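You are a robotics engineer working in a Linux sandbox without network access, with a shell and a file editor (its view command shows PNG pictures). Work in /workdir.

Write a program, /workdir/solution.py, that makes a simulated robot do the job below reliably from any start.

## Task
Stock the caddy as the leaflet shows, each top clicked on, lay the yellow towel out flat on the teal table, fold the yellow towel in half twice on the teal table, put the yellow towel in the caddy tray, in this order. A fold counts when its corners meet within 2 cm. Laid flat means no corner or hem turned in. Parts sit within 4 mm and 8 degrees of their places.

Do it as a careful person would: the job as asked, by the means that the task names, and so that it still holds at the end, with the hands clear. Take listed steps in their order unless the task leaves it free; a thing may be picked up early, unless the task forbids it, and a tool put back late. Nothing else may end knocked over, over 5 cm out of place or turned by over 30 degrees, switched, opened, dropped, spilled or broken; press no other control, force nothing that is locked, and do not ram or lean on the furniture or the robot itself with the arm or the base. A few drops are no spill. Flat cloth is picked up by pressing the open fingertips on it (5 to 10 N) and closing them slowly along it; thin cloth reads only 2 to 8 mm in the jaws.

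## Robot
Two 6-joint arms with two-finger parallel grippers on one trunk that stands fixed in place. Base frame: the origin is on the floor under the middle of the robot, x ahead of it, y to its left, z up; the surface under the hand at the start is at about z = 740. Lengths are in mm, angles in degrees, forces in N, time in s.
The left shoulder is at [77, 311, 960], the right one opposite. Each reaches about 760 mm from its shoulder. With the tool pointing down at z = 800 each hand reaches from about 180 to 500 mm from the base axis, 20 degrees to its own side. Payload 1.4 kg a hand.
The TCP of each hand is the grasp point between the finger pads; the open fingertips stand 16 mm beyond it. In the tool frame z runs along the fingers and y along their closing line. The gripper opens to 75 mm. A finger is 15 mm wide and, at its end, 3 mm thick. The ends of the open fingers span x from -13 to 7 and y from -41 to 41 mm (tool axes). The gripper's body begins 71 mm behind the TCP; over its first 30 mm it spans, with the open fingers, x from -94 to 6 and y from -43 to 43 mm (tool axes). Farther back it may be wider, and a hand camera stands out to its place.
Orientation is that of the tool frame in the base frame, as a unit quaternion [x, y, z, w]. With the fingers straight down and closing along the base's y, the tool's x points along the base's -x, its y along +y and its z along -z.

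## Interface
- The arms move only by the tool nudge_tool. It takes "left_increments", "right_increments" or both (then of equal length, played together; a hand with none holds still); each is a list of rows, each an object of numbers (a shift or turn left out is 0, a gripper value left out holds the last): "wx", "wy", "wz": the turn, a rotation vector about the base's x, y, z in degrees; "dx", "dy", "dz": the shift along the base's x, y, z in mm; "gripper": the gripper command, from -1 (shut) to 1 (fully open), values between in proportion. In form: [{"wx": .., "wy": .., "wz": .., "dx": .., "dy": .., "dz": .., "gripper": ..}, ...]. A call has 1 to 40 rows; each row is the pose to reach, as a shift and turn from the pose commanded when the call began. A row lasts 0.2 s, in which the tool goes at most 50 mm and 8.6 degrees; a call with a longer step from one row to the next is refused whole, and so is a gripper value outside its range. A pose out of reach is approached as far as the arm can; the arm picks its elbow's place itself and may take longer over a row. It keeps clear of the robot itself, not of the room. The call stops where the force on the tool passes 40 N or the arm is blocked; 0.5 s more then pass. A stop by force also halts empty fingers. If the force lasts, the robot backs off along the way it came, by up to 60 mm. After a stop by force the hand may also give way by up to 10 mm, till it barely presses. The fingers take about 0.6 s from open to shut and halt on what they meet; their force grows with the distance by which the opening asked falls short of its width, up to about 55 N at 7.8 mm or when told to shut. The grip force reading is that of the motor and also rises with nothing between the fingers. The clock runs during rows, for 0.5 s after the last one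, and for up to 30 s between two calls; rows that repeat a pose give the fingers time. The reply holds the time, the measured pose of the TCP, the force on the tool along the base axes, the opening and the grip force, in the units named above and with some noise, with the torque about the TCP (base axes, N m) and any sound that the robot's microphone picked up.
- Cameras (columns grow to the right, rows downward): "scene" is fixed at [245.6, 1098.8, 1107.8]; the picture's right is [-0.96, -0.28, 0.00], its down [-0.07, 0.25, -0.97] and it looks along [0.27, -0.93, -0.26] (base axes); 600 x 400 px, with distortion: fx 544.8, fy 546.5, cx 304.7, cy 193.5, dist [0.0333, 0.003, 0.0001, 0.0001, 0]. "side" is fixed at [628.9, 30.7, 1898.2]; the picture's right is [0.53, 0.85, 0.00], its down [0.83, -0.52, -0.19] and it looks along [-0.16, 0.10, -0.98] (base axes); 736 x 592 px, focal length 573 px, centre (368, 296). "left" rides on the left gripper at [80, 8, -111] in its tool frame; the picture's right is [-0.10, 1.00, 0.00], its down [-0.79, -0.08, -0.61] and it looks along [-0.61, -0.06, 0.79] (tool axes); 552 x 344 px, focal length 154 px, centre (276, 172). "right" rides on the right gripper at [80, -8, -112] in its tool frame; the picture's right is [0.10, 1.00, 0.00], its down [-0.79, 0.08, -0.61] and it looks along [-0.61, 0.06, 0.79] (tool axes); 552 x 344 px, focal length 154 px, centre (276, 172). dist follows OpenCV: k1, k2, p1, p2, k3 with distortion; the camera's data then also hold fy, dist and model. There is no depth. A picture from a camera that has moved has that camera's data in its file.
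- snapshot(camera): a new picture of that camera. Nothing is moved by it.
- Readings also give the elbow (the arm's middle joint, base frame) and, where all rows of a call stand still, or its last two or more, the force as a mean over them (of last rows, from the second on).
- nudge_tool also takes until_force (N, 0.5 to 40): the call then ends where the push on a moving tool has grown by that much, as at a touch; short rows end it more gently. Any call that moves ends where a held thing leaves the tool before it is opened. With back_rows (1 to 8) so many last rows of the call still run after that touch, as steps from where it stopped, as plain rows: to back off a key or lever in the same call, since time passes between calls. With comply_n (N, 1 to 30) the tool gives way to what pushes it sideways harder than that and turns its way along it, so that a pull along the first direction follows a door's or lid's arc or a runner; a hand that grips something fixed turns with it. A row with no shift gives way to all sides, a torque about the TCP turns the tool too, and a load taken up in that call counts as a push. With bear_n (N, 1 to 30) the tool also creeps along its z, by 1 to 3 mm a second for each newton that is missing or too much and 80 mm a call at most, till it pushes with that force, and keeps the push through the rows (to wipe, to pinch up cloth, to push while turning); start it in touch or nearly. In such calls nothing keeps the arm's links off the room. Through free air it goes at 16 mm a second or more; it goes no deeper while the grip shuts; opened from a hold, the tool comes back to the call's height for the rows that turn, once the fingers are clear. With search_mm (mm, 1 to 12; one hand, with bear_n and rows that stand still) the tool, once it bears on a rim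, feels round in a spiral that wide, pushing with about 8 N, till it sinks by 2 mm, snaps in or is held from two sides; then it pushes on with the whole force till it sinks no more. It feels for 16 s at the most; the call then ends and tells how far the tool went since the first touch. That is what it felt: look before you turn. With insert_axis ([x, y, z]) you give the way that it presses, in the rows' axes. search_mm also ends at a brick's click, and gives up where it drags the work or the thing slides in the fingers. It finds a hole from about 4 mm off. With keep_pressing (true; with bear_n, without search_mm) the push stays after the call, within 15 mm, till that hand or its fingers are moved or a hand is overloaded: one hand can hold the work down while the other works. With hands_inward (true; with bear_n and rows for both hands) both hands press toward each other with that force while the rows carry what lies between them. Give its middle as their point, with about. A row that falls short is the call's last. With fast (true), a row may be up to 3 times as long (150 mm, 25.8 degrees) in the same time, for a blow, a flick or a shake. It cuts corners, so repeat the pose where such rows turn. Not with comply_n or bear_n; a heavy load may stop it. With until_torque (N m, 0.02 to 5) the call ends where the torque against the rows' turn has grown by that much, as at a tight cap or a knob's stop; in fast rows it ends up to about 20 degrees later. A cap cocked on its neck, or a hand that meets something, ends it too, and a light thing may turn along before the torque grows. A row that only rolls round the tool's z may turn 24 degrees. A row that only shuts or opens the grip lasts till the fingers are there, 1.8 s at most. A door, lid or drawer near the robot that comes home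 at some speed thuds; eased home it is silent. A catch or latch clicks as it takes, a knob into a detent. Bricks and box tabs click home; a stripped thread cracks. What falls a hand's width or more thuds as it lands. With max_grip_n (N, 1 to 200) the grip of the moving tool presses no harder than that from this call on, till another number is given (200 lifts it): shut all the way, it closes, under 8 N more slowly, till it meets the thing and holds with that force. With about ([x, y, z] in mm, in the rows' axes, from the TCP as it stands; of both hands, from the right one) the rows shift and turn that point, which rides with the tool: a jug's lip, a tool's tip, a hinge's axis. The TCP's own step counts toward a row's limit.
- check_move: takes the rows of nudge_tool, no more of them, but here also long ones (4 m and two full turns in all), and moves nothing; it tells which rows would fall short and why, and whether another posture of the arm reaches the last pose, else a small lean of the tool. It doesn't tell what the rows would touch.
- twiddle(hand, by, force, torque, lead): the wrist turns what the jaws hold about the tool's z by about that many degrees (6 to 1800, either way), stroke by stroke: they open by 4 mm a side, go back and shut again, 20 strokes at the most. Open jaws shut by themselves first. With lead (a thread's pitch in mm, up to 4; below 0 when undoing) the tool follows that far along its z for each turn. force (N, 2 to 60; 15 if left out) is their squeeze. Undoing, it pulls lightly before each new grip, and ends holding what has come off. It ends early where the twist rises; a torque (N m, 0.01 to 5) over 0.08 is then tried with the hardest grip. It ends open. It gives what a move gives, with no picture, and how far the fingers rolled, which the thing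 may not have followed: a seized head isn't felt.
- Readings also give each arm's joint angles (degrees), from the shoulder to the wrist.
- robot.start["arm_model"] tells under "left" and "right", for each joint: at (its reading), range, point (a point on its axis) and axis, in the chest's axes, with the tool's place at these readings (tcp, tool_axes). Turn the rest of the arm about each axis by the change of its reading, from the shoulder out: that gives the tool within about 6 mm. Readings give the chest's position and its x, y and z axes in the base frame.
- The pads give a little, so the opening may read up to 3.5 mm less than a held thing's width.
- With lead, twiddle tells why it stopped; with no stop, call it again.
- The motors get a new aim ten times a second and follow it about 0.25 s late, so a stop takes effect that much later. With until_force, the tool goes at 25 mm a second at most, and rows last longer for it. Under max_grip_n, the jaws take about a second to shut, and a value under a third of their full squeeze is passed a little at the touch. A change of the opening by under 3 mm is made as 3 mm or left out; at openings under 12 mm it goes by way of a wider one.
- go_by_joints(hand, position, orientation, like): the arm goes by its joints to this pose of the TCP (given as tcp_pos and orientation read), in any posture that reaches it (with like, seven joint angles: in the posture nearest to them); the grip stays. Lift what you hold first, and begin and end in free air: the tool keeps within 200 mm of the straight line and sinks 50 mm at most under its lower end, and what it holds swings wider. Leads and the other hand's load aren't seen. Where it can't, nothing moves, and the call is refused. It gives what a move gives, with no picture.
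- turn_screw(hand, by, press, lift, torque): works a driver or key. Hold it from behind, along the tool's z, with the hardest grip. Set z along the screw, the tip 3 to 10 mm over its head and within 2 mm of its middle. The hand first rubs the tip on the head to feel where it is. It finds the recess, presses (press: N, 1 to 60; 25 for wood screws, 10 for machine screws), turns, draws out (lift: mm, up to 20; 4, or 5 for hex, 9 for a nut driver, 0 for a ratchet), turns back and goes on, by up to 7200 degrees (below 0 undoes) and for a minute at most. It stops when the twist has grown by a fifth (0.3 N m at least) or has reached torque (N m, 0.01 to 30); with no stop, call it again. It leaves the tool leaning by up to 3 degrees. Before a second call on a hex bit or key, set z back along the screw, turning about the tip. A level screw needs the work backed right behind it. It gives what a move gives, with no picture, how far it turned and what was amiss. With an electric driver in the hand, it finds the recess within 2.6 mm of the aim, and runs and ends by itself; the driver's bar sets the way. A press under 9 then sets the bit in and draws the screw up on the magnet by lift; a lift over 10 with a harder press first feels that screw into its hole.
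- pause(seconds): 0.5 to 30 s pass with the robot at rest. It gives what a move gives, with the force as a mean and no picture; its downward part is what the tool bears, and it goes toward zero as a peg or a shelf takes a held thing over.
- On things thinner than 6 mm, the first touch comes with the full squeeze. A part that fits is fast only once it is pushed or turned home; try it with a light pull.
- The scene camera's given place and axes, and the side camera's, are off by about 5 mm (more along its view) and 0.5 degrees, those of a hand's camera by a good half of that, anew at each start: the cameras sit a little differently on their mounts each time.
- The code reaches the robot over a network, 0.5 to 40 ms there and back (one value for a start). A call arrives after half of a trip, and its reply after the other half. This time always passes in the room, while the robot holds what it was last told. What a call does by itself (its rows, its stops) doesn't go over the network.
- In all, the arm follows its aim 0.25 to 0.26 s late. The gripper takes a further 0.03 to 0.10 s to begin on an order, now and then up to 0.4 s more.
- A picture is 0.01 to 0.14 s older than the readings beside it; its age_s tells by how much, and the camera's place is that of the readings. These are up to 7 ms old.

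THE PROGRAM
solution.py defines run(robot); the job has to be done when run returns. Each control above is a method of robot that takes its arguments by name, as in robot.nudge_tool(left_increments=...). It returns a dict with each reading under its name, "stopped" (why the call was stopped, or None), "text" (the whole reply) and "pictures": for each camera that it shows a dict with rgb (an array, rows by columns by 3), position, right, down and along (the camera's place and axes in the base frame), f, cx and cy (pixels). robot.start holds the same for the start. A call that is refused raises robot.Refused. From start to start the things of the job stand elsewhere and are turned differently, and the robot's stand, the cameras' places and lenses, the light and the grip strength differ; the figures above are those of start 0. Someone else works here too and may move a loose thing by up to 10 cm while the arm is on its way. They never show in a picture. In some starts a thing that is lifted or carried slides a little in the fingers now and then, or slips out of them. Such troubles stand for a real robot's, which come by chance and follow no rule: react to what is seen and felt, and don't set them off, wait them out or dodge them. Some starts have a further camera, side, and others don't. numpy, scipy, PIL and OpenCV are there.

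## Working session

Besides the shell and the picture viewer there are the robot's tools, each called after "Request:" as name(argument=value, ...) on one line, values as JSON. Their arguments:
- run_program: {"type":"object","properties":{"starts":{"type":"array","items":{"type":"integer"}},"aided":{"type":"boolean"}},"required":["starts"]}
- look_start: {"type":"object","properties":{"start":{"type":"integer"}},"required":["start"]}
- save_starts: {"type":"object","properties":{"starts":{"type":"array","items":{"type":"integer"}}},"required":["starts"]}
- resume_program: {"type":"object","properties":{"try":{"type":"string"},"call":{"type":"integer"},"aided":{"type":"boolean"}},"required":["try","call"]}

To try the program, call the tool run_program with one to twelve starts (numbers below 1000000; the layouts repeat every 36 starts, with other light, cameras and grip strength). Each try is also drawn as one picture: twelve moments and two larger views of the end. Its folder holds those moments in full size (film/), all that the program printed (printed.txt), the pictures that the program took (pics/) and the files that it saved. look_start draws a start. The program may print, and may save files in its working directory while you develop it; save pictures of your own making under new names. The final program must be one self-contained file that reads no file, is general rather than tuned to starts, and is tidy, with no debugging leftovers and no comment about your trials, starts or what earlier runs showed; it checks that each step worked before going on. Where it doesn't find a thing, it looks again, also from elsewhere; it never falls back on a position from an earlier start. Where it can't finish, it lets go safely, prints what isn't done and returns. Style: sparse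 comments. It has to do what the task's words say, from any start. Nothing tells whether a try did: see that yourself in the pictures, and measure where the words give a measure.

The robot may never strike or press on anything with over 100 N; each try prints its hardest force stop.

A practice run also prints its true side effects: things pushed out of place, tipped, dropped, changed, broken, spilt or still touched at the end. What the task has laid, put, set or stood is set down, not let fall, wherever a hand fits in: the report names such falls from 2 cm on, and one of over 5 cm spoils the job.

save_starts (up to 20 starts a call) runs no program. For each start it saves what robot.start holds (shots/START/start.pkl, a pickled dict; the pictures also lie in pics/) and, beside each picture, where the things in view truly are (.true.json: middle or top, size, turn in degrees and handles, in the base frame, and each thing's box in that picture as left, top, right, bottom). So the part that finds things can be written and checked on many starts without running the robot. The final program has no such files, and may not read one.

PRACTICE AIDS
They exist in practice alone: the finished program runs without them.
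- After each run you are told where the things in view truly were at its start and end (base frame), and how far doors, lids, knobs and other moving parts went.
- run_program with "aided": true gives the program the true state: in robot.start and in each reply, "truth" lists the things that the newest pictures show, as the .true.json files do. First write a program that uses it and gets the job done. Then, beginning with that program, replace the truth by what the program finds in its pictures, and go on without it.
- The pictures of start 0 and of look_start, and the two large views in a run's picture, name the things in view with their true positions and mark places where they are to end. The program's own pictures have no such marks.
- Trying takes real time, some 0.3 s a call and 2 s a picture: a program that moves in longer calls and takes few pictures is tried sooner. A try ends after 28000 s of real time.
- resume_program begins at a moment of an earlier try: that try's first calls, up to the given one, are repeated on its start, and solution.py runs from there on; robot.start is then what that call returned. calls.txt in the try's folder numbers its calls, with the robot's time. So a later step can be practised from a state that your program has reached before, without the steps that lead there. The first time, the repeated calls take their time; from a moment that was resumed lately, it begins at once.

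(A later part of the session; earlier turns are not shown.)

```bash
cd /workdir; cat src/e_motion.py src/f_look.py
```

```text
def clearance(poses, opening, obstacles, held=None, table=True):
    points = hand_points(opening)
    if held:
        points = np.vstack([points, held.kind.clouds[0][::3] @ held.axes.T + held.origin])
    points = np.array([p + points @ R.T for p, R in poses])
    wrist = points[:, (hand_points(opening)[:, 2] < -30).nonzero()[0], 2].min() - TABLE
    return min([wrist] * table + [obstacle.gap(points).min() for obstacle in obstacles])


def apart(first, second):
    return norm(first[:, None] - second, axis=2).min()


def glide(start, end, count):
    """Even steps from one (place, attitude, opening) to another."""
    swing = turn_of(end[1] @ start[1].T)
    return [(start[0] + t * (end[0] - start[0]), turn(t * swing) @ start[1], start[2] + t * (end[2] - start[2]))
            for t in np.linspace(0, 1, count + 1)[1:]]


def rows_for(start, end, pace):
    return max(norm(end[0] - start[0]) / pace, np.degrees(norm(turn_of(end[1] @ start[1].T))) / 8, 1)


class Step:
    """A pose to go to, the opening to have there and the force to push with; pace is in mm a row."""

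    def __init__(self, p, R, opening=None, force=None, pace=45.0, rows=1):
        self.p, self.R, self.opening = np.array(p, float), R, opening
        self.force, self.pace, self.rows = force, pace, rows


class Arm:
    def __init__(self, rig, side):
        self.rig, self.side = rig, side
        self.sign = 1 if side == "left" else -1
        self.model = Model(rig.robot.start, side)
        self.aim = self.model.chain(self.q)[:2]
        self.asked, self.held = OPEN, None

    @property
    def q(self):
        """The joint readings, sharpened by the finer reading of the tool's place."""
        q = np.radians(self.rig.readings[self.side + "_joint angles"])[Model.JOINTS]
        got, _, points, axes = self.model.chain(q)
        J = np.cross(axes, got - points)
        return q + J @ np.linalg.solve(J.T @ J + 4e4 * np.eye(3), self.rig.readings[self.side + "_tcp_pos"] - got)

    @property
    def width(self):
        return self.rig.readings[self.side + "_grip_width"]

    @property
    def force(self):
        return np.array(self.rig.readings[self.side + "_contact_force"])

    def pose(self):
        return self.model.tool(self.q)

    def radial(self, xy):
        return bearing(np.asarray(xy)[:2] - self.model.base[:2])

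    def trust_readings(self):
        """Counts the next move from where the hand is, so that it makes up for the joints' lag."""
        self.aim = self.model.chain(self.q)[:2]

    def move(self, *steps, **options):
        return self.rig.move({self: steps}, **options)

    def arc(self, start, end, count=None):
        """Poses from one to another, swinging round the arm's base."""
        base, polar = self.model.base[:2], []
        for p, R in (start, end):
            angle = self.radial(p)
            polar.append((np.array([norm(p[:2] - base), angle, p[2]]), turn(-np.radians(angle) * UP) @ R))
        (a, first), (b, last) = polar
        rolls = [np.radians(wrap(bearing(R[:, 1]) - 90)) for R in (first, last)]
        first, last = turn(-rolls[0] * UP) @ first, turn(-rolls[1] * UP) @ last
        count = count or int(np.ceil(max(norm(end[0] - start[0]) / 85, abs(rolls[1] - rolls[0]) / 0.25, 1)))
        poses = []
        for t in np.linspace(0, 1, count + 1)[1:]:
            radius, angle, z = a + t * (b - a)
            yaw = np.radians(angle) + rolls[0] + t * (rolls[1] - rolls[0])
            poses.append((np.r_[base + radius * heading(angle), z],
                          turn(yaw * UP) @ turn(t * turn_of(last @ first.T)) @ first))
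        return poses

    def within_reach(self, p, R, pull=0.0, bend=35.0):
        inward = -np.r_[heading(self.radial(p)), 0]
        pull = min(pull, max(norm((p - self.model.base)[:2]) - 260, 0))
        for shift in (0, 15, 30, 50, 75, 100, 140, -20, -40):
            if self.model.reaches(p + (pull + shift) * inward, R, bend):
                return p + (pull + shift) * inward
        return None

    def swung(self, R, xy, degrees):
        """The attitude with its fingers swung away from the arm's base."""
        return swung(R, heading(self.radial(xy)), degrees)

    def raised(self, p, R, height, pull):
        for frame in (self.swung(R, p, degrees) for degrees in (0, 15, 30)):
            place = self.within_reach(np.r_[p[:2], height], frame, pull)
            if place is not None:
                return place, frame
        return None

    def route(self, p, R, obstacles, opening=None):
        """Steps up, over and down to a pose, as low as the obstacles allow."""
        start, options = self.pose(), []
        width = self.width if self.held else max(self.width, opening or 0)
        for pull, rise in [(pull, rise) for pull in (0, 70, 140) for rise in (0, 20, 40, 65, 95, 130)]:
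            height = max(start[0][2], p[2]) + rise
            ends = [self.raised(*pose, height, pull) for pose in (start, (p, R))]
            if None in ends:
                continue
            poses = [ends[0], *self.arc(*ends), (p, R)]
            dense = [ends[0], *self.arc(*ends, 4 * len(poses)), *((at, R) for at in line(ends[1][0], p, 5)[1:3])]
            room = min(clearance(dense, width, obstacles, self.held), 14)
            options.append((room - 0.01 * len(options), poses))
            if room == 14:
                break
        room, poses = max(options, key=lambda option: option[0], default=(-1, None))
        note("route room", room, len(options)) if room < 13 else None  #dev
        if room < 0:
            raise Failure("no free way for the %s hand" % self.side)
        if norm(poses[0][0] - start[0]) < 1 and np.allclose(poses[0][1], start[1]):
            poses = poses[1:]
        if len(poses) > 1 and norm(poses[-2][0] - p) < 1 and np.allclose(poses[-2][1], R):
            poses = poses[:-1]
        pace = 35 if self.held else 45
        return [Step(*pose, None if k == 0 and len(poses) > 1 else opening, pace=pace) for k, pose in enumerate(poses)]

    def settle(self, p, R, within=1.0, tries=2):
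        for _ in range(tries):
            at, frame = self.pose()
            if norm(at - p) < within and norm(turn_of(R @ frame.T)) < 0.01:
                break
            self.trust_readings()
            self.move(Step(p, R))

    def snap(self):
        if self.q[2] < np.radians(50):
            self.rig.call("pause", seconds=1.5)
        picture = self.rig.call("snapshot", camera=self.side)["pictures"][self.side]
        return View(self.model, self.q, self.width, picture)


class Rig:
    def __init__(self, robot):
        self.robot, self.readings, self.heard = robot, dict(robot.start), ""
        self.left, self.right = self.arms = [Arm(self, "left"), Arm(self, "right")]

    def call(self, name, **arguments):
        reply = getattr(self.robot, name)(**arguments)
        self.readings.update(reply)
        self.heard += str(reply.get("heard", ""))
        return reply

    def move(self, plans, rest=1, **options):
        """Plays the arms' steps side by side. Returns why it stopped short, or None."""
        tracks = {arm: [(*arm.aim, arm.asked)] for arm in plans}
        for steps in zip(*plans.values()):
            legs = [(track[-1], (*arm.model.command(step.p, step.R, step.force),
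                                 track[-1][2] if step.opening is None else step.opening))
                    for (arm, track), step in zip(tracks.items(), steps)]
            count = np.ceil(max(max(rows_for(*leg, step.pace), step.rows) for step, leg in zip(steps, legs)))
            for track, leg in zip(tracks.values(), legs):
                track += glide(*leg, int(count))
        return self.play({arm: arm.model.attainable(track[1:]) for arm, track in tracks.items()}, rest, options)

    def play(self, tracks, rest, options):
        tracks, setbacks = {arm: track + track[-1:] * rest for arm, track in tracks.items()}, 0
        while any(tracks.values()):
            chunks = {arm: [(*arm.aim, arm.asked)] for arm in tracks}
            for items in zip(*tracks.values()):
                count = np.ceil(max(rows_for(chunk[-1], item, 48) - 0.01 for chunk, item in zip(chunks.values(), items)))
                for chunk, item in zip(chunks.values(), items):
                    chunk += glide(chunk[-1], item, int(count))
            rows = {arm.side + "_increments": [self.row(arm, *item) for item in chunk[1:41]] for arm, chunk in chunks.items()}
            reply = self.call("nudge_tool", **rows, **options)
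            short = dict(re.findall(r"(left|right) hand out of reach.*?row (\d+)", reply["text"]))
            played = min(map(int, short.values()), default=40)
            for arm, chunk in chunks.items():
                p, R, arm.asked = chunk[:played + 1][-1]
                arm.aim, tracks[arm] = (p, R), chunk[played + 1:][2 * len(short):] or chunk[played + 1:][-1:]
                if arm.side in short or reply["stopped"]:
                    arm.trust_readings()
            setbacks += bool(short)
            note("short", [l[60:] for l in reply["text"].splitlines() if "out of reach" in l]) if short else None  #dev
            if reply["stopped"] or setbacks > 4:
                note("stopped:", reply["stopped"])  #dev
                return reply["stopped"] or "out of reach"
        return None

    @staticmethod
    def row(arm, p, R, opening):
        values = [*(p - arm.aim[0]), *np.degrees(turn_of(R @ arm.aim[1].T)), np.clip(2 * opening / OPEN - 1, -1, 1)]
        return dict(zip(("dx", "dy", "dz", "wx", "wy", "wz", "gripper"), map(float, values)))

    def swing(self, goals, opening=None):
        """Takes hands that are clear of the table's things to their poses."""
        starts = {arm: arm.pose() for arm in goals}
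        count = max(len(arm.arc(starts[arm], goal)) for arm, goal in goals.items())
        for arm in goals:
            arm.trust_readings()
        return self.move({arm: [Step(p, R, opening) for p, R in arm.arc(starts[arm], goal, count)]
                          for arm, goal in goals.items()})


class Cell:
    """The robot and what it knows: looking, finding things and getting about."""

    # x, y, height, yaw, tilt and lean of the left hand and of the right hand.
    SURVEY = [((310, 300, 250, 0, 0, 0), (320, -290, 250, 0, 0, 0)),
              ((350, 390, 200, -45, 0, 15), (330, -80, 220, 60, 15, 0)),
              ((390, 270, 160, 70, 0, -25), (450, -60, 190, 20, 25, 5)),
              ((320, 190, 160, 25, -8, 10), (290, -130, 170, 105, 0, -15)),
              ((490, 130, 200, -15, 28, 0), (420, -230, 170, -50, -5, 25)),
              ((420, -10, 190, -45, 22, 0), (270, -380, 200, 50, 0, 0)),
              ((270, 130, 180, -95, -5, 10), (500, -300, 220, 30, 25, -15))]

    def __init__(self, robot):
        self.rig = Rig(robot)
        self.left, self.right = self.arms = self.rig.arms
        self.scene = Scene(arm.model for arm in self.arms)

    def other(self, arm):
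        return self.right if arm is self.left else self.left

    def survey(self):
        views = {arm: [View(arm.model, arm.q, arm.width, self.rig.robot.start["pictures"][arm.side])]
                 for arm in self.arms}
        for poses in self.SURVEY:
            self.rig.swing({arm: (at_height(pose, pose[2]), attitude(*pose[3:])) for arm, pose in zip(self.arms, poses)})
            for arm in self.arms:
                views[arm].append(arm.snap())
        scene, every = self.scene, views[self.left] + views[self.right]
        scene.caddy = Caddy.search(views[self.left]) or Caddy.search(every, range(-40, 50, 10))
        if scene.caddy is None:
            raise Failure("the caddy is not in sight")
        rim = scene.caddy.world(rings([(150, 25)]))
        for arm in self.arms:
            fit_fingers(views[arm])
            for view in sorted(views[arm], key=lambda view: -view.sees(rim).sum() / norm(view.p - rim.mean(0))):
                view.place()
                scene.add(view)
            for view in views[arm]:
                view.place()
                view.mask_hand()
            scene.find_table([view for view in every if view.marks])
        scene.leaflet, scene.towel = Leaflet.search(every), Heap.search(every)
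        for name in KINDS:
            self.spot(name, every, self.table_grid())
        for view in every:
            scene.register(view)
        scene.views = [view for view in every if view.marks]
        scene.kept = len(scene.views)
        scene.adjust(3)
        for view in every:
            view.forget()
        self.report("survey")  #dev

    def near_edge(self):
        edge = self.scene.edges.get("near")
        return edge.xy[0] if edge else self.scene.caddy.xy[0] - Caddy.HALF[0]

    def table_grid(self, around=None, reach=170):
        left = self.scene.edges["left"].xy[1] if "left" in self.scene.edges else 650.0
        low, high = np.array([self.near_edge(), -650.0]), np.array([self.near_edge() + 640, min(left, 650)])
        if around is not None:
            low, high = np.maximum(low, around - reach), np.minimum(high, around + reach)
        return Grid(low, high, 3)

    def spot(self, name, views, grid):
        scene = self.scene
        clouds = [cloud for part in scene.parts.values() if part.name != name for cloud in part.clouds()]
        part = Part.search(name, [view.without(clouds) for view in views], grid,
                           scene.obstacles(scene.parts.get(name), scene.towel, Trunk))
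        if part:
            scene.parts[name] = part
        return part

    def look(self, arm):
        view = arm.snap()
        self.take_in(arm, view)
        return view

    def take_in(self, arm, view):
        clear = view.clear.copy()
        if arm.held:
            arm.held.cover(view, view.clear, 0, 3)
        self.scene.add(view)
        view.clear = clear

    def go(self, arm, p, R, opening=None, but=()):
        if norm((self.other(arm).pose()[0] - p)[:2]) < 400 or (self.other(arm).pose()[0][1] - p[1]) * arm.sign > -300:
            self.park(self.other(arm))
        arm.trust_readings()
        return arm.move(*arm.route(p, R, self.scene.obstacles(*but), opening))

    def routes(self, goals):
        """Routes of equal length for the hands, and how near they come to each other."""
        routes = {arm: arm.route(*goal, self.scene.obstacles(), OPEN) for arm, goal in goals.items()}
        count = max(map(len, routes.values()))
        routes = {arm: steps + steps[-1:] * (count - len(steps)) for arm, steps in routes.items()}
        bodies = [[arm.model.body(step.p, step.R) for step in routes[arm]] if arm in routes
                  else [arm.model.body(*arm.pose())] * count for arm in self.arms]
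        return routes, min(map(apart, *bodies))

    def go_together(self, goals):
        routes, room = self.routes(goals)
        if room < 25 + 35 * (len(goals) == 1):
            for arm in self.arms:
                self.park(arm)
            routes = self.routes(goals)[0]
        for arm in goals:
            arm.trust_readings()
        return self.rig.move(routes)

    def park(self, arm):
        p, R = at_height((250, 430 * arm.sign), 200), attitude(20 * arm.sign)
        if norm(arm.pose()[0] - p) > 30:
            arm.trust_readings()
            arm.move(*arm.route(p, R, self.scene.obstacles()))

    def vantage(self, arm, xy, distance, turned=0.0):
        """A free pose from which the arm's camera has the place in sight."""
        yaw = arm.radial(xy) + turned
        for tilt in (0, 10, 20, 30, 40, 50):
            R = attitude(yaw, tilt)
            p = at_height(xy, 0) - distance * R[:, 2]
            p[2] = max(p[2], TABLE + 135)
            if arm.model.reaches(p, R, 48) and clearance([(p, R)], OPEN, self.scene.obstacles()) > 15:
                return p, R
        return None

    def nearest_arm(self, xy):
        return min(self.arms, key=lambda arm: norm(xy - arm.model.base[:2]))

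    def seek(self, name):
        """Looks for a part round the place where it was last seen, and then all over the table."""
        old = self.scene.parts.get(name)
        last = self.scene.caddy.xy - [0, 280] if old is None else old.xy
        views = []
        for shift in ((0, 0), (-90, -110), (110, 100), (110, -110), (-90, 110), (40, -300), (240, 0), (-40, 330)):
            xy = np.maximum(last + shift, [self.near_edge() + 70, -600])
            arm = self.nearest_arm(xy)
            pose = self.vantage(arm, xy, 190)
            if pose:
                self.go(arm, *pose, OPEN)
                views.append(self.look(arm))
                part = self.spot(name, views, self.table_grid()) or self.spot(name, views[-1:], self.table_grid())
                if part:
                    return part
        raise Failure("the %s is not to be found" % name)

    def check_caddy(self, arm, view):
        """Whether the caddy is where it was; if not, finds it again."""
        view = view.without([cloud for part in self.scene.parts.values() for cloud in part.clouds()])
        if arm.held:
            arm.held.cover(view, view.clear, 0, 3)
        hits, count = support(view, Landmark.match(self.scene.caddy, view, 3), 1.5)
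        note("caddy support", hits, count)  #dev
        if count < 12 or hits > 0.35 * count:
            return True
        self.seek_caddy(arm)
        return False

    def seek_caddy(self, arm):
        scene, old = self.scene, self.scene.caddy
        stock = {name: old.local(part.origin) for name, part in scene.parts.items() if part.foot > 0}
        views = []
        for shift, turned in (((-30, -40), 0), ((-60, 60), -25), ((0, -140), 30)):
            pose = self.vantage(arm, old.xy + shift, 240, turned)
            if pose:
                self.go(arm, *pose)
                views.append(arm.snap())
        caddy = Caddy.search(views, np.degrees(old.pose[2]) + np.arange(-30, 31, 3)) if views else None
        if caddy is None:
            raise Failure("the caddy is not to be found")
        caddy.filled = old.filled
        caddy.refine(views)
        scene.caddy = caddy
        for view in views:
            self.take_in(arm, view)
        for name, local in stock.items():
            scene.parts[name].pose[:2] = caddy.world(local)[:2]
```

```bash
cd /workdir; cat src/g_stock.py src/h_shape.py src/y_main.py
```

```text
class Stocker:
    """Puts the bottle, the applicator and the tin into their wells, and clicks each one's top on."""

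    PAIRS = (("bottle", "cap"), ("applicator", "grip"), ("tin", "lid"))
    OVERLAP = {"cap": 13.5, "grip": 10.0, "lid": 10.0}
    HOVER = 15.0
    SHIFTS = [(0, 0), (0, 0)] + [1.8 * heading(angle) for angle in (0, 180, 90, 270)]

    def __init__(self, cell):
        self.cell, self.scene, self.rig = cell, cell.scene, cell.rig

    def run(self):
        for base, top in self.PAIRS:
            self.install(base, None)
            self.install(top, base)

    def goal(self, name, base):
        """Where the part's foot ends, and the height at which it meets the rim."""
        if base is None:
            well = self.scene.caddy.well(name)
            return at_height(well, Caddy.FLOOR + 3), well[2] + 1
        under = self.scene.parts[base]
        rim = under.origin[2] + under.kind.height
        return np.r_[under.xy, rim - self.OVERLAP[name]], rim

    def install(self, name, base):
        for _ in range(8):
            checkpoint(self, name)  #dev
            part = self.scene.parts.get(name) or self.cell.seek(name)
            plan = self.plan_direct(part, base)
            if plan is None:
                self.relay(part)
                continue
            arm, picking, placing = plan
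            if self.pick(arm, part, picking) and self.seat(arm, name, base, placing):
                return
        raise Failure("the %s is not in its place" % name)

    def best_yaw(self, arm, kind, foot, tilt, opening, but, force=0.0):
        """The cheapest attitude with that tilt in which the arm can hold such a part there, and its cost."""
        obstacles, radial, options = self.scene.obstacles(*but), arm.radial(foot), []
        for turned in range(-90, 91, 15):
            R = attitude(radial + turned, tilt)
            p = foot + kind.grasp(R)
            room, hidden = clearance([(p, R)], opening, obstacles), max(165 - (p + R @ arm.model.mount)[0], 0)
            if room > 2.5:
                options.append((abs(turned) / 9 + 3 * max(12 - room, 0) ** 1.3 + hidden, turned, p, R))
        best = (np.inf, None)
        for cost, _, p, R in sorted(options, key=lambda option: option[:2]):
            if cost >= best[0]:
                break
            if force and clearance([arm.model.command(p, R, -force * UP)], opening, [Trunk], table=False) < 12:
                continue
            bend = min(arm.model.bend(p, R), arm.model.bend(p + 45 * UP, R) + 6)
            cost += 0.5 * max(52 - bend, 0)
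            if bend > 20 and cost < best[0]:
                best = (cost, R)
        return best

    @staticmethod
    def gape(kind):
        return min(2 * kind.radius + 22, OPEN)

    def plan_direct(self, part, base):
        arm, foot, plans = self.cell.left, self.goal(part.name, base)[0], []
        for tilt in (0, 10, 20, 28):
            first, picking = self.best_yaw(arm, part.kind, part.origin, tilt, self.gape(part.kind), [part])
            if picking is not None:
                second, placing = self.best_yaw(arm, part.kind, foot, tilt, 2 * part.kind.radius + 9,
                                                [part, self.scene.parts.get(base)], 26 if base else 5)
                plans.append((first + second + 0.25 * tilt, picking, placing))
        cost, picking, placing = min(plans, key=lambda plan: plan[0], default=(np.inf, None, None))
        note("direct", part.name, [round(plan[0], 1) for plan in plans])  #dev
        return (arm, picking, placing) if cost < np.inf else None

    def free_spots(self, part):
        """Places on the table with room round them that the left hand reaches nearly upright, the best first."""
        grid = Grid((self.cell.near_edge() + 55, -140), (560, 420), 15)
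        room = np.min([thing.gap(grid.points(0)) for thing in self.scene.obstacles(part)], axis=0) - part.kind.radius
        reach = norm(grid.xy - self.cell.left.model.base[:2], axis=2)
        cost = 2 * np.maximum(60 - room, 0) + np.maximum(reach - 430, 0) + 0.15 * norm(grid.xy - part.xy, axis=2)
        cost[(room < 22) | (reach < 240) | (reach > 540) | (norm(grid.xy - part.xy, axis=2) < 40)] = np.inf
        spots = []
        while len(spots) < 8 and cost.min() < np.inf:
            spots.append(grid.best(-cost)[0])
            cost[norm(grid.xy - spots[-1], axis=2) < 45] = np.inf
        return spots

    def relay(self, part):
        """Sets a part that is awkward to reach down on a better spot."""
        plans, spots = [], self.free_spots(part)
        for arm in self.cell.arms:
            for tilt in (0, 15, 25, 32, 38, 43, 48, 53, 58):
                first, picking = self.best_yaw(arm, part.kind, part.origin, tilt, self.gape(part.kind), [part])
                for rank, xy in enumerate(spots if picking is not None else ()):
                    second, placing = self.best_yaw(arm, part.kind, at_height(xy, 0), tilt, self.gape(part.kind), [part])
                    if placing is not None:
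                        plans.append((first + second + 0.4 * tilt + 2 * rank, arm, picking, placing, xy))
                        break
        if not plans:
            raise Failure("the %s is out of reach" % part.name)
        _, arm, picking, placing, xy = min(plans, key=lambda plan: plan[0])
        note("relay", part.name, arm.side, part.xy, xy, np.degrees(np.arccos(-picking[2, 2])))  #dev
        if self.pick(arm, part, picking):
            self.set_down(arm, xy, placing)

    def still_there(self, arm, part):
        """Looks at the part; where it has been moved, finds it again."""
        view = arm.snap()
        self.scene.register(view)
        fresh = Part(part.name, part.xy)
        matched = fresh.refine([view])
        note("look", part.name, matched, fresh.xy - part.xy, self.cell.truth(part.name, fresh.origin, view))  #dev
        if matched > 0.45 and norm(fresh.xy - part.xy) < 4:
            self.cell.take_in(arm, view)
            return view, fresh
        del self.scene.parts[part.name]
        self.cell.take_in(arm, view)
        self.scene.parts[part.name] = part
        if not self.cell.spot(part.name, [view], self.cell.table_grid(part.xy)):
            self.cell.seek(part.name)
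        return None, None

    def pick(self, arm, part, R):
        kind, opening = part.kind, self.gape(part.kind)
        above = max(45, kind.height - kind.tips + 12)
        p = part.origin + kind.grasp(R)
        hover = arm.within_reach(p + above * UP, R, bend=14)
        if hover is None or self.cell.go(arm, hover, R, opening) or not self.still_there(arm, part)[0]:
            return False
        p = part.origin + kind.grasp(R)
        arm.trust_readings()
        stopped = arm.move(Step(p + 25 * UP, R, pace=25), Step(p + 5 * UP, R, pace=12))
        view, fresh = (None, None) if stopped else self.still_there(arm, part)
        if view is None:
            arm.move(Step(hover, R))
            return False
        p = arm.pose()[0] + fresh.origin + kind.grasp(R) - view.tool()[0]
        arm.trust_readings()
        arm.move(Step(p, R, 2 * kind.radius + 8, rows=2), rest=0)
        arm.settle(p, R, 1.5, 1)
        arm.move(Step(p, R, 2 * kind.radius - 4, rows=3), Step(p, R, 0.0), rest=2)
        note("shut", part.name, arm.width, arm.pose()[0] - p)  #dev
        if not -6 < arm.width - 2 * kind.radius < 3:
            arm.move(Step(p, R, OPEN, rows=3), Step(hover, R, pace=25))
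            return False
        view = arm.snap()
        self.scene.register(view)
        matched = fresh.refine([view])
        arm.held = Held(fresh, view)
        note("held", matched, arm.held.origin, self.cell.truth(part.name, fresh.origin, view))  #dev
        del self.scene.parts[part.name]
        arm.move(Step(p + 15 * UP, R, pace=10), rest=0)
        return self.keeps(arm)

    def keeps(self, arm):
        """Whether the part is still in the jaws; if not, finds it again."""
        held = arm.held
        if -6 < arm.width - 2 * held.kind.radius < 3:
            return True
        note("LOST", held.name, arm.width)  #dev
        p, R = arm.pose()
        arm.held, self.scene.parts[held.name] = None, Part(held.name, p)
        arm.move(Step(p + 30 * UP, R, OPEN, rows=3))
        self.cell.seek(held.name)
        return False

    def carry(self, arm, foot, R, but=()):
        for _ in range(3):
            stopped = self.cell.go(arm, foot - R @ arm.held.origin, R, but=but)
            if not self.keeps(arm):
                return False
            if not stopped:
                return True
        raise Failure("the %s hand is blocked" % arm.side)

    def release(self, arm, p, R):
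        kind, arm.held = arm.held.kind, None
        arm.move(Step(p, R, rows=2), Step(p, R, 2 * kind.radius - 2, rows=1), Step(p, R, 2 * kind.radius + 9, rows=4),
                 Step(p, R), Step(p + (kind.height - kind.tips + 10) * UP, R, pace=12), rest=0)

    def set_down(self, arm, xy, R):
        name = arm.held.name
        if not self.carry(arm, at_height(xy, self.HOVER + 5), R):
            return
        view = arm.snap()
        arm.held.follow(view)
        p, R = self.aim(arm, view, at_height(xy, 0))[:2]
        arm.trust_readings()
        arm.move(Step(p + 6 * UP, R, pace=6), Step(p - 4 * UP, R, pace=3))
        note("set down", arm.pose()[0] - p)  #dev
        arm.trust_readings()
        self.release(arm, arm.pose()[0] + 2 * UP, R)
        self.scene.parts[name] = Part(name, xy)

    def put_aside(self, arm):
        """Stands the held part on the table, to take a new hold of it."""
        held = arm.held
        tool = arm.pose()
        part, tilt = Part(held.name, held.pose(tool)[0]), np.degrees(np.arccos(-tool[1][2, 2]))
        for xy in self.free_spots(part):
            R = self.best_yaw(arm, held.kind, at_height(xy, 0), tilt, self.gape(held.kind), [])[1]
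            if R is not None:
                return self.set_down(arm, xy, R)
        raise Failure("there is no room to put the %s down" % held.name)

    def aim(self, arm, view, foot):
        """The tool's pose that stands the held part upright on that spot, and how far it is off to the side."""
        (p, R), seen = arm.pose(), view.tool()
        origin, axes = arm.held.pose(seen)
        note("aim", (foot - origin), self.cell.truth(arm.held.name, origin, view, True))  #dev
        swing = turn(np.cross(axes[:, 2], UP))
        return p + foot - seen[0] - swing @ (origin - seen[0]), swing @ R, norm((foot - origin)[:2])

    def line_up(self, arm, name, base, R, shift, arrived):
        """Lowers the held part by stages to just over its seat. Returns the tool's pose at the seat, and its depth."""
        gaps, checked = [10, 7, 5, 4], arrived
        while True:
            foot, rim = self.goal(name, base)
            if not arrived and not self.carry(arm, np.r_[foot[:2], rim + self.HOVER], R, [self.scene.parts.get(base)]):
                return None
            view = self.cell.look(arm)
            if not checked and not self.cell.check_caddy(arm, view):
                checked = True
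                continue
            if not arm.held.follow(view):
                return self.put_aside(arm)
            foot, rim = self.goal(name, base)
            p, R, off = self.aim(arm, view, foot + np.r_[shift, 0])
            if not gaps or (len(gaps) < 3 and off < 1):
                return p, R, rim - foot[2]
            arrived = checked = True
            arm.trust_readings()
            arm.move(Step(p + (rim - foot[2] + gaps.pop(0)) * UP, R, pace=5))
            if not self.keeps(arm):
                return None

    def press(self, arm, p, R):
        """Pushes harder and harder till the top snaps on."""
        for force in range(6, 31, 4):
            if "snap" in self.rig.heard or arm.move(Step(p, R, force=-force * UP, rows=3)):
                break
            note("push", force, arm.pose()[0] - p, arm.force, self.rig.heard)  #dev
        arm.move(Step(p, R, rows=3), rest=0)
        return "snap" in self.rig.heard

    def seat(self, arm, name, base, R):
        for attempt, shift in enumerate(self.SHIFTS):
            lined = self.line_up(arm, name, base, R, shift, attempt > 0)
            if lined is None:
                return False
            (p, R, depth), self.rig.heard = lined, ""
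            arm.trust_readings()
            arm.move(Step(p - UP, R, pace=2.5))
            note("peck", shift, arm.pose()[0] - p, "depth", depth, arm.force)  #dev
            if not self.keeps(arm):
                return False
            if arm.pose()[0][2] > p[2] + depth - 4 and attempt >= (name != "grip"):
                self.rig.call("nudge_tool", left_increments=[{}] * 3, bear_n=10, search_mm=3, insert_axis=[0, 0, -1])
                arm.trust_readings()
                note("search", arm.pose()[0] - p, arm.force, self.rig.heard, self.rig.readings["text"].splitlines()[-3:])  #dev
            at = arm.pose()[0]
            if at[2] < p[2] + depth - 4 and (base is None or self.press(arm, at, R)):
                self.release(arm, at, R)
                return self.confirm(arm, name, base)
            arm.move(Step(p + (depth + self.HOVER + 3) * UP, R, pace=6))
        self.put_aside(arm)
        return False

    def confirm(self, arm, name, base):
        """Looks whether the part sits in its place."""
        foot, (p, R) = self.goal(name, base)[0], arm.pose()
        height = foot[2] - TABLE if base else Caddy.FLOOR
        arm.move(Step(p + 15 * UP, R, 65))
        self.scene.caddy.filled.add(name)
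        view, part = self.cell.look(arm), Part(name, foot, height)
        matched, off = part.refine([view], (3, 2, 2)), part.xy - foot[:2]
        note("placed", name, matched, off, self.cell.truth(name, part.origin, view))  #dev
        if base is None and (matched < 0.3 or norm(off) > 4):
            if self.cell.spot(name, [view], self.cell.table_grid(foot[:2])):
                self.scene.caddy.filled.discard(name)
                return False
        self.scene.parts[name] = Part(name, foot[:2] + off * min(0.6, 0.8 / (norm(off) + 1e-6)), height)
        return True


def sharpness(rays):
    """How finely a camera resolves the table at the ends of these rays; 1 from 300 mm straight above."""
    return -300 * rays[..., 2] / (rays ** 2).sum(-1)


class Shape:
    """The towel's outline on the table, pieced together from several views."""

    SIDE = 332.0
    STEP = 2.0

    def __init__(self, views, grid, height=6.5):
        self.grid, points = grid, grid.points(height)
        total, weight, bare = 0.0, 1e-4, 0.0
        for view in views:
            warm = np.clip(0.5 + 2.5 * (np.exp(view.red) - np.exp(view.blue) - 0.1), 0, 1)
            known = cv2.dilate(np.maximum(view.teal, view.cloth()), disc(1))
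            values, seen = view.read(np.dstack([warm * known, known, cv2.erode(view.teal, disc(2))]), points)
            under, sure = view.read(np.dstack([warm * known, known]), grid.points(1))
            trust = seen * sharpness(points - view.p) ** 4
            cloth = np.minimum(values[..., 0], 1 - sure * (under[..., 1] - under[..., 0]))
            total, weight = total + trust * cloth, weight + trust * values[..., 1]
            bare = np.maximum(bare, values[..., 2] * (trust > 0.01))
        self.known = weight > 0.01
        self.cover = blur(total / weight * (1 - bare) * self.known, 0.7)
        count, labels, stats, _ = cv2.connectedComponentsWithStats(np.uint8(self.cover > 0.5))
        self.mask = np.zeros(labels.shape, np.uint8)
        self.area, self.outline = 0.0, np.zeros((0, 2))
        if count > 1:
            contours = cv2.findContours(np.uint8(labels == 1 + np.argmax(stats[1:, 4])), cv2.RETR_EXTERNAL,
                                        cv2.CHAIN_APPROX_NONE)[0]
            cv2.drawContours(self.mask, contours, 0, 1, -1)
            self.area = self.mask.sum() * grid.step ** 2
        if self.area > 1500:
            self.outline = self.trace(contours[0][:, 0, ::-1] * grid.step + grid.low)

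    @property
    def centre(self):
        return self.grid.xy[self.mask > 0].mean(0).astype(float)

    def hidden(self):
        """The points of the outline beyond which nothing was seen."""
        sure = cv2.erode(np.float32(self.known), disc(3), borderValue=0)
        return self.outline[sample(sure, self.grid.cells(self.outline) + 0.5) < 0.5]

    def agrees(self, view, xy):
        """Whether a new view shows the towel round that place as it was."""
        points = self.grid.points(3)[norm(self.grid.xy - xy, axis=2) < 110]
        inside = sample(blur(self.mask, 3), self.grid.cells(points[:, :2]) + 0.5)
        (teal, seen), cloth = view.read(view.teal, points), view.read(view.cloth(), points)[0]
        shares = [(seen * part * wrong).sum() / ((seen * part).sum() + 50)
                  for part, wrong in ((inside > 0.95, teal), (inside < 0.05, cloth))]
        note("agrees", np.array(shares) * 100)  #dev
        return shares[0] < 0.1 and shares[1] < 0.3

    def trace(self, cells):
        """The outline, anticlockwise and evenly spaced."""
        if cv2.contourArea(np.float32(cells), True) < 0:
            cells = cells[::-1]
        smooth = sum(np.roll(cells, k, 0) for k in range(-2, 3)) / 5
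        along = unit(np.roll(smooth, -1, 0) - np.roll(smooth, 1, 0))
        outward = np.c_[along[:, 1], -along[:, 0]]
        offsets = np.arange(-4, 5.1, 0.5)
        cover = sample(self.cover, self.grid.cells(smooth[:, None] + offsets[:, None] * outward[:, None]) + 0.5)
        points = smooth + (offsets[0] - 0.25 + 0.5 * (cover > 0.5).sum(1))[:, None] * outward
        points = np.r_[points, points[:1]]
        length = np.r_[0, np.cumsum(norm(np.diff(points, axis=0), axis=1))]
        stations = np.arange(0, length[-1], self.STEP)
        return np.c_[np.interp(stations, length, points[:, 0]), np.interp(stations, length, points[:, 1])]

    def run(self, index, way, longest=340.0):
        """The line along which the outline leaves a corner, and how far it keeps to a line."""
        points = self.outline[(index + way * np.arange(3, int(longest / self.STEP))) % len(self.outline)]
        centre = points[:14].mean(0)
        along = np.linalg.svd(points[:14] - centre)[2][0]
        along *= np.sign(along @ (points[13] - points[0]))
        count = 14
        while count < len(points):
            chord = unit(points[count] - points[0])
            if np.abs((points[:count] - points[0]) @ [chord[1], -chord[0]]).max() > 2.5 + 0.05 * count:
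                break
            count += 1
        return centre, along, self.STEP * (count + 2)

    def corners(self, widest=140.0):
        """The outline's convex corners, anticlockwise."""
        points, found = self.outline, []
        ahead, behind = (unit(np.roll(points, k, 0) - points) for k in (-10, 10))
        angles = np.degrees(np.arctan2(cross(ahead, behind), (ahead * behind).sum(1))) % 360
        least = np.min([np.roll(angles, k) for k in range(-10, 11)], axis=0)
        for index in np.nonzero((angles <= least) & (angles < widest))[0]:
            (a, onward, first), (b, back, second) = self.run(index, 1), self.run(index, -1)
            meet = a + onward * cross(b - a, back) / max(cross(onward, back), 0.1)
            found.append(Corner(meet if norm(meet - points[index]) < 7 else points[index], (onward, back),
                                (first, second), norm(meet - points[index]), index))
        return found

    def quad(self):
        """The four corners that span most of the outline."""
        quads = itertools.combinations(self.corners(), 4)
        return max(quads, key=lambda quad: cv2.contourArea(np.float32([c.xy for c in quad])), default=None)

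    def measure(self):
        """The quad, its sides' lengths and how far the outline strays from it."""
        quad = self.quad()
        if quad is None:
            return None, np.zeros(4), np.inf
        points = np.array([corner.xy for corner in quad])
        polygon = np.float32(points)
        stray = max(abs(cv2.pointPolygonTest(polygon, tuple(point), True)) for point in self.outline)
        return quad, norm(np.roll(points, -1, 0) - points, axis=1), stray


class Corner:
    """A corner of the outline, with its two edges, how far they run straight and how much it is rounded off."""

    def __init__(self, xy, edges, lengths=(0, 0), blunt=0.0, index=0):
        self.xy, self.edges, self.lengths, self.blunt, self.index = xy, edges, lengths, blunt, index
        self.inward = unit(edges[0] + edges[1])
        self.angle = np.degrees(np.arccos(np.clip(edges[0] @ edges[1], -1, 1)))

    @property
    def bite(self):
        """How deep to pinch it: a clean corner needs little, and then comes out of the jaws without creases."""
        return 29.0 if self.likeness > 0.6 and min(self.lengths) > 70 else 36.0

    @property
    def likeness(self):
        """How much it looks like one of the towel's own corners, from 0 to 1."""
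        return np.exp(-((self.angle - 88) / 28) ** 2) * (0.6 + 0.4 * min(*self.lengths, 150) / 150)


def run(robot):
    cell = Cell(robot)
    try:
        cell.survey()
        Stocker(cell).run()
        Folder(cell).run()
    except Failure as failure:
        print("Not done:", failure)
```

```bash
cd /workdir; cat src/z_dev.py rv.py tail_fold.py tail_stow.py build.py last.sh
```

```text
import os, pickle, time, traceback
DEV = {'t0': time.time(), 'log': None, 'n': 0, 'time': 0}
cv2.setNumThreads(1)
np.set_printoptions(precision=1, suppress=True, linewidth=200)


def note(*words):
    text = ' '.join('%.2f' % w if isinstance(w, (float, np.floating)) else str(w) for w in words)
    print('[%d %.0fs %.0fr]' % (DEV['n'], DEV['time'], time.time() - DEV['t0']), text, file=DEV['log'], flush=True)


def keep(name, rgb):
    if DEV['log'] or DEV.get('dir'):
        cv2.imwrite(os.path.join(DEV.get('dir', '.'), '%04d_%s.png' % (DEV['n'], name)), np.clip(rgb, 0, 255).astype(np.uint8)[..., ::-1])


class Recorder:
    def __init__(self, robot):
        self.robot, self.start, self.Refused = robot, robot.start, robot.Refused
        self.file = open('calls.pkl', 'wb'); DEV['log'] = open('notes.txt', 'w'); self.put('start', {}, robot.start)

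    def put(self, name, args, reply):
        r = dict(reply)
        if 'truth' in r: DEV['truth'] = {t['name']: t for t in r['truth']}
        DEV['time'] = r.get('time', DEV['time'])
        r['pictures'] = {k: dict(p, rgb=cv2.imencode('.png', p['rgb'])[1]) for k, p in r.get('pictures', {}).items()}
        pickle.dump((name, args, r), self.file); self.file.flush()

    def __getattr__(self, name):
        def call(**args):
            DEV['n'] += 1
            try: reply = getattr(self.robot, name)(**args)
            except self.Refused as e:
                self.put(name, args, {'refused': str(e)}); note('REFUSED', e); raise
            self.put(name, args, reply)
            return reply
        return call


_run = globals().get('run')


def run(robot):
    robot = Recorder(robot)
    try: globals().get('trial', _run)(robot)
    except Exception:
        note(traceback.format_exc()); print(traceback.format_exc()[-300:])


NAMES = {'tin': 'wax tin', 'applicator': 'wax applicator', 'bottle': 'polish bottle', 'lid': 'wax tin lid', 'cap': 'polish cap', 'grip': 'applicator grip'}


def _offset(self):
    t = DEV.get('truth', {}).get('waxing caddy')
    if t and self.scene.caddy: DEV['off'] = np.r_[self.scene.caddy.xy - t['centre'][:2], 0]
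    return DEV.get('off', np.zeros(3))


def _truth(self, name, foot, view=None, held=False):
    t = DEV.get('truth', {}).get(NAMES[name])
    if not t: return ''
    return 'true-est %s tilt %s' % (np.r_[t['centre'][:2], t['centre'][2] - t['size'][2] / 2] + _offset(self) - foot, t.get('tilt'))


def _report(self, tag):
    s = self.scene
    note(tag, 'caddy', s.caddy.pose, 'off', _offset(self), 'leaflet', s.leaflet and s.leaflet.pose, {k: p.xy for k, p in s.parts.items()})


Cell.truth, Cell.report = _truth, _report


class _Out(pickle.Pickler):
    def persistent_id(self, obj):
        if isinstance(obj, type) and globals().get(obj.__name__) is obj: return obj.__name__
        if isinstance(obj, Recorder) or type(obj).__name__ == 'Replay': return 'robot'
        if isinstance(obj, np.ndarray) and obj.ndim > 1 and obj.size > 150000: return 'none'


def checkpoint(state, tag=''):
    if DEV['log']:
        with open('state_%04d.pkl' % DEV['n'], 'wb') as f: _Out(f).dump(state)
        note('checkpoint', tag)


def restore(path, robot):
    class In(pickle.Unpickler):
        def persistent_load(self, name): return robot if name == 'robot' else None if name == 'none' else globals()[name]
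    DEV['n'] = int(path[-8:-4])
    return In(open(path, 'rb')).load()


def _towel(h):
    t = DEV.get('truth', {}).get('yellow towel')
    return (np.array(t['own_corners']) + _offset(h.cell) - [0, 0, TABLE], t) if t else (None, None)


def true_corner(h, xy):
    c, t = _towel(h)
    if c is None: return ''
    k = int(np.argmin(norm(c[:, :2] - xy, axis=1)))
    return 'true %d at %s' % (k, np.r_[c[k, :2] - xy, c[k, 2]])


def _flat(c): return ' '.join('(%d %d %d)' % tuple(p) for p in c.round())


def held(h, grips, tag):
    for arm in grips: keep(tag.replace(' ', '') + '_' + arm.side, arm.snap().rgb)
    try: keep(tag.replace(' ', '') + '_scene', h.rig.call('snapshot', camera='scene')['pictures']['scene']['rgb']) if tag in ('taut', 'over', 'carried') else None
    except Exception: pass
    c, t = _towel(h)
    note(tag, [(arm.side, arm.width, (h.tip(arm) - [0, 0, TABLE]).round()) for arm in grips], '' if c is None else _flat(c))


def show(h, tag):
    c, t = _towel(h); s = h.shape
    g = Grid(h.last - 250, h.last + 250, 1.25)
    im = np.ascontiguousarray(np.clip(g.average(h.views, lambda v: v.rgb, 3, 0.001)[0], 0, 255).astype(np.uint8))
    f = lambda p: tuple(np.int32(g.cells(p[:2]) + .5))
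    if tag != 'end':
        for p in s.outline: cv2.circle(im, f(p), 0, (255, 0, 0), -1)
        for k in s.corners(160): cv2.putText(im, '%d' % k.angle, f(k.xy - 22 * k.inward + [4, -12]), 0, .4, (0, 0, 0))
    if c is not None:
        for k, p in enumerate(c): cv2.circle(im, f(p), 2, (0, 0, 255), 1); cv2.putText(im, '%d:%d' % (k, p[2]), f(p + [-8 * (k - 1.5), 4, 0]), 0, .35, (255, 255, 255))
        note(tag, _flat(c), 'open', t['lies_open'], 'top', t['top_z'] - TABLE, 'area', s.area / 332 ** 2)
    keep(tag, im)


def revive(robot, table):
    start = int(os.getcwd().split('start')[1].split('_')[0])
    run, n = table[start]
    h = restore('/workdir/runs/%s_start%d/state_%04d.pkl' % (run, start, n), robot)
    for arm in h.cell.arms:
        if arm.model.limits.shape == (6, 2): arm.model.limits = (arm.model.limits + np.radians([1, -1])).T
    return h, start


def rel(h, arm, tag, scene=False):
    keep(tag.replace(' ', ''), h.rig.call('snapshot', camera='scene' if scene else arm.side)['pictures']['scene' if scene else arm.side]['rgb'])
    c, t = _towel(h); tip = h.tip(arm) - [0, 0, TABLE]
    note(tag, 'tip', tip.round(), 'w', arm.width, _flat(c - [tip[0], tip[1], 0]), 'spread', max(norm((a - b)[:2]) for a in c for b in c), 'top', t['top_z'] - TABLE)



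def revive(robot, table):
    start = int(os.getcwd().split('start')[1].split('_')[0])
    run, n = table[start]
    h = restore('/workdir/runs/%s_start%d/state_%04d.pkl' % (run, start, n), robot)
    for arm in h.cell.arms:
        if arm.model.limits.shape == (6, 2): arm.model.limits = (arm.model.limits + np.radians([1, -1])).T
    return h, start


def trial(robot):
    h, start = revive(robot, {1: ('013', 231), 18: ('013', 224), 15: ('013', 298), 2: ('013', 310)})
    h.look(160)
    h.fold_again(short=-14)
    h.look(130)
    note('quarter', *h.shape.measure()[1:])
    h.stow(bite=48, leans=(14, 42), lean=42)


def revive(robot, table):
    start = int(os.getcwd().split('start')[1].split('_')[0])
    run, n = table[start]
    h = restore('/workdir/runs/%s_start%d/state_%04d.pkl' % (run, start, n), robot)
    for arm in h.cell.arms:
        if arm.model.limits.shape == (6, 2): arm.model.limits = (arm.model.limits + np.radians([1, -1])).T
    return h, start


def rel(h, arm, tag, scene=False):
    keep(tag.replace(' ', ''), h.rig.call('snapshot', camera='scene' if scene else arm.side)['pictures']['scene' if scene else arm.side]['rgb'])
    c, t = _towel(h); tip = h.tip(arm) - [0, 0, TABLE]
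    note(tag, 'tip', tip.round(), 'w', arm.width, _flat(c - [tip[0], tip[1], 0]), 'spread', max(norm((a - b)[:2]) for a in c for b in c), 'top', t['top_z'] - TABLE)


def trial(robot):
    h, start = revive(robot, {1: ('016', 250)})
    h.look(130)
    arm, aside, bite = h.right, -18, 50
    creases = lambda shape: [Corner(side.xy + aside * side.edges[0], side.edges, side.lengths) for side in h.middles(shape)]
    crease = min(creases(h.shape), key=lambda side: side.xy[1])
    h.cell.park(h.left)
    grip = h.take({arm: h.grips(arm, crease, bite, 0.99, leans=(14, 42))[0][1]}, creases)[arm]
    rel(h, arm, 'pinched')
    inward = grip.corner.inward
    at = lambda s, z, lean=42: tip_pose(grip.anchor + s * inward, z, grip.attitude(lean))
    h.carry({arm: [at(12, 50, 40), at(40, 95, 35), at(70, 140, 25), at(90, 200, 10), at(160, 200, 0)]}, 24, 2)
    rel(h, arm, 'hang', True)
    rel(h, arm, 'hang')
    h.carry({arm: [at(156, 135, 0), at(104, 124, 10), at(62, 104, 25), at(30, 74, 38), at(10, 42), at(0, 14)]}, 12)
    rel(h, arm, 'laid')
    h.slip_off(arm, -inward, 40, 0.5)
    rel(h, arm, 'released')
import sys,glob,re
def text(final=False,tail=None):
    s=''.join(open(f).read() for f in sorted(glob.glob('/workdir/src/[a-y]_*.py')))
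    if final: return ''.join(l for l in s.splitlines(True) if '#dev' not in l)
    return s+open('/workdir/src/z_dev.py').read()+(open(tail).read() if tail else '')
if __name__=='__main__':
    a=sys.argv[1:]
    open('/workdir/solution.py','w').write(text('final' in a,a[0] if a and a[0]!='final' else None))
d=$(ls -d runs/[0-9]*_start* | tail -${1:-1}); for x in $d; do echo "== $x"; grep -v "checkpoint\|agrees" $x/notes.txt | cut -c1-230; done
```

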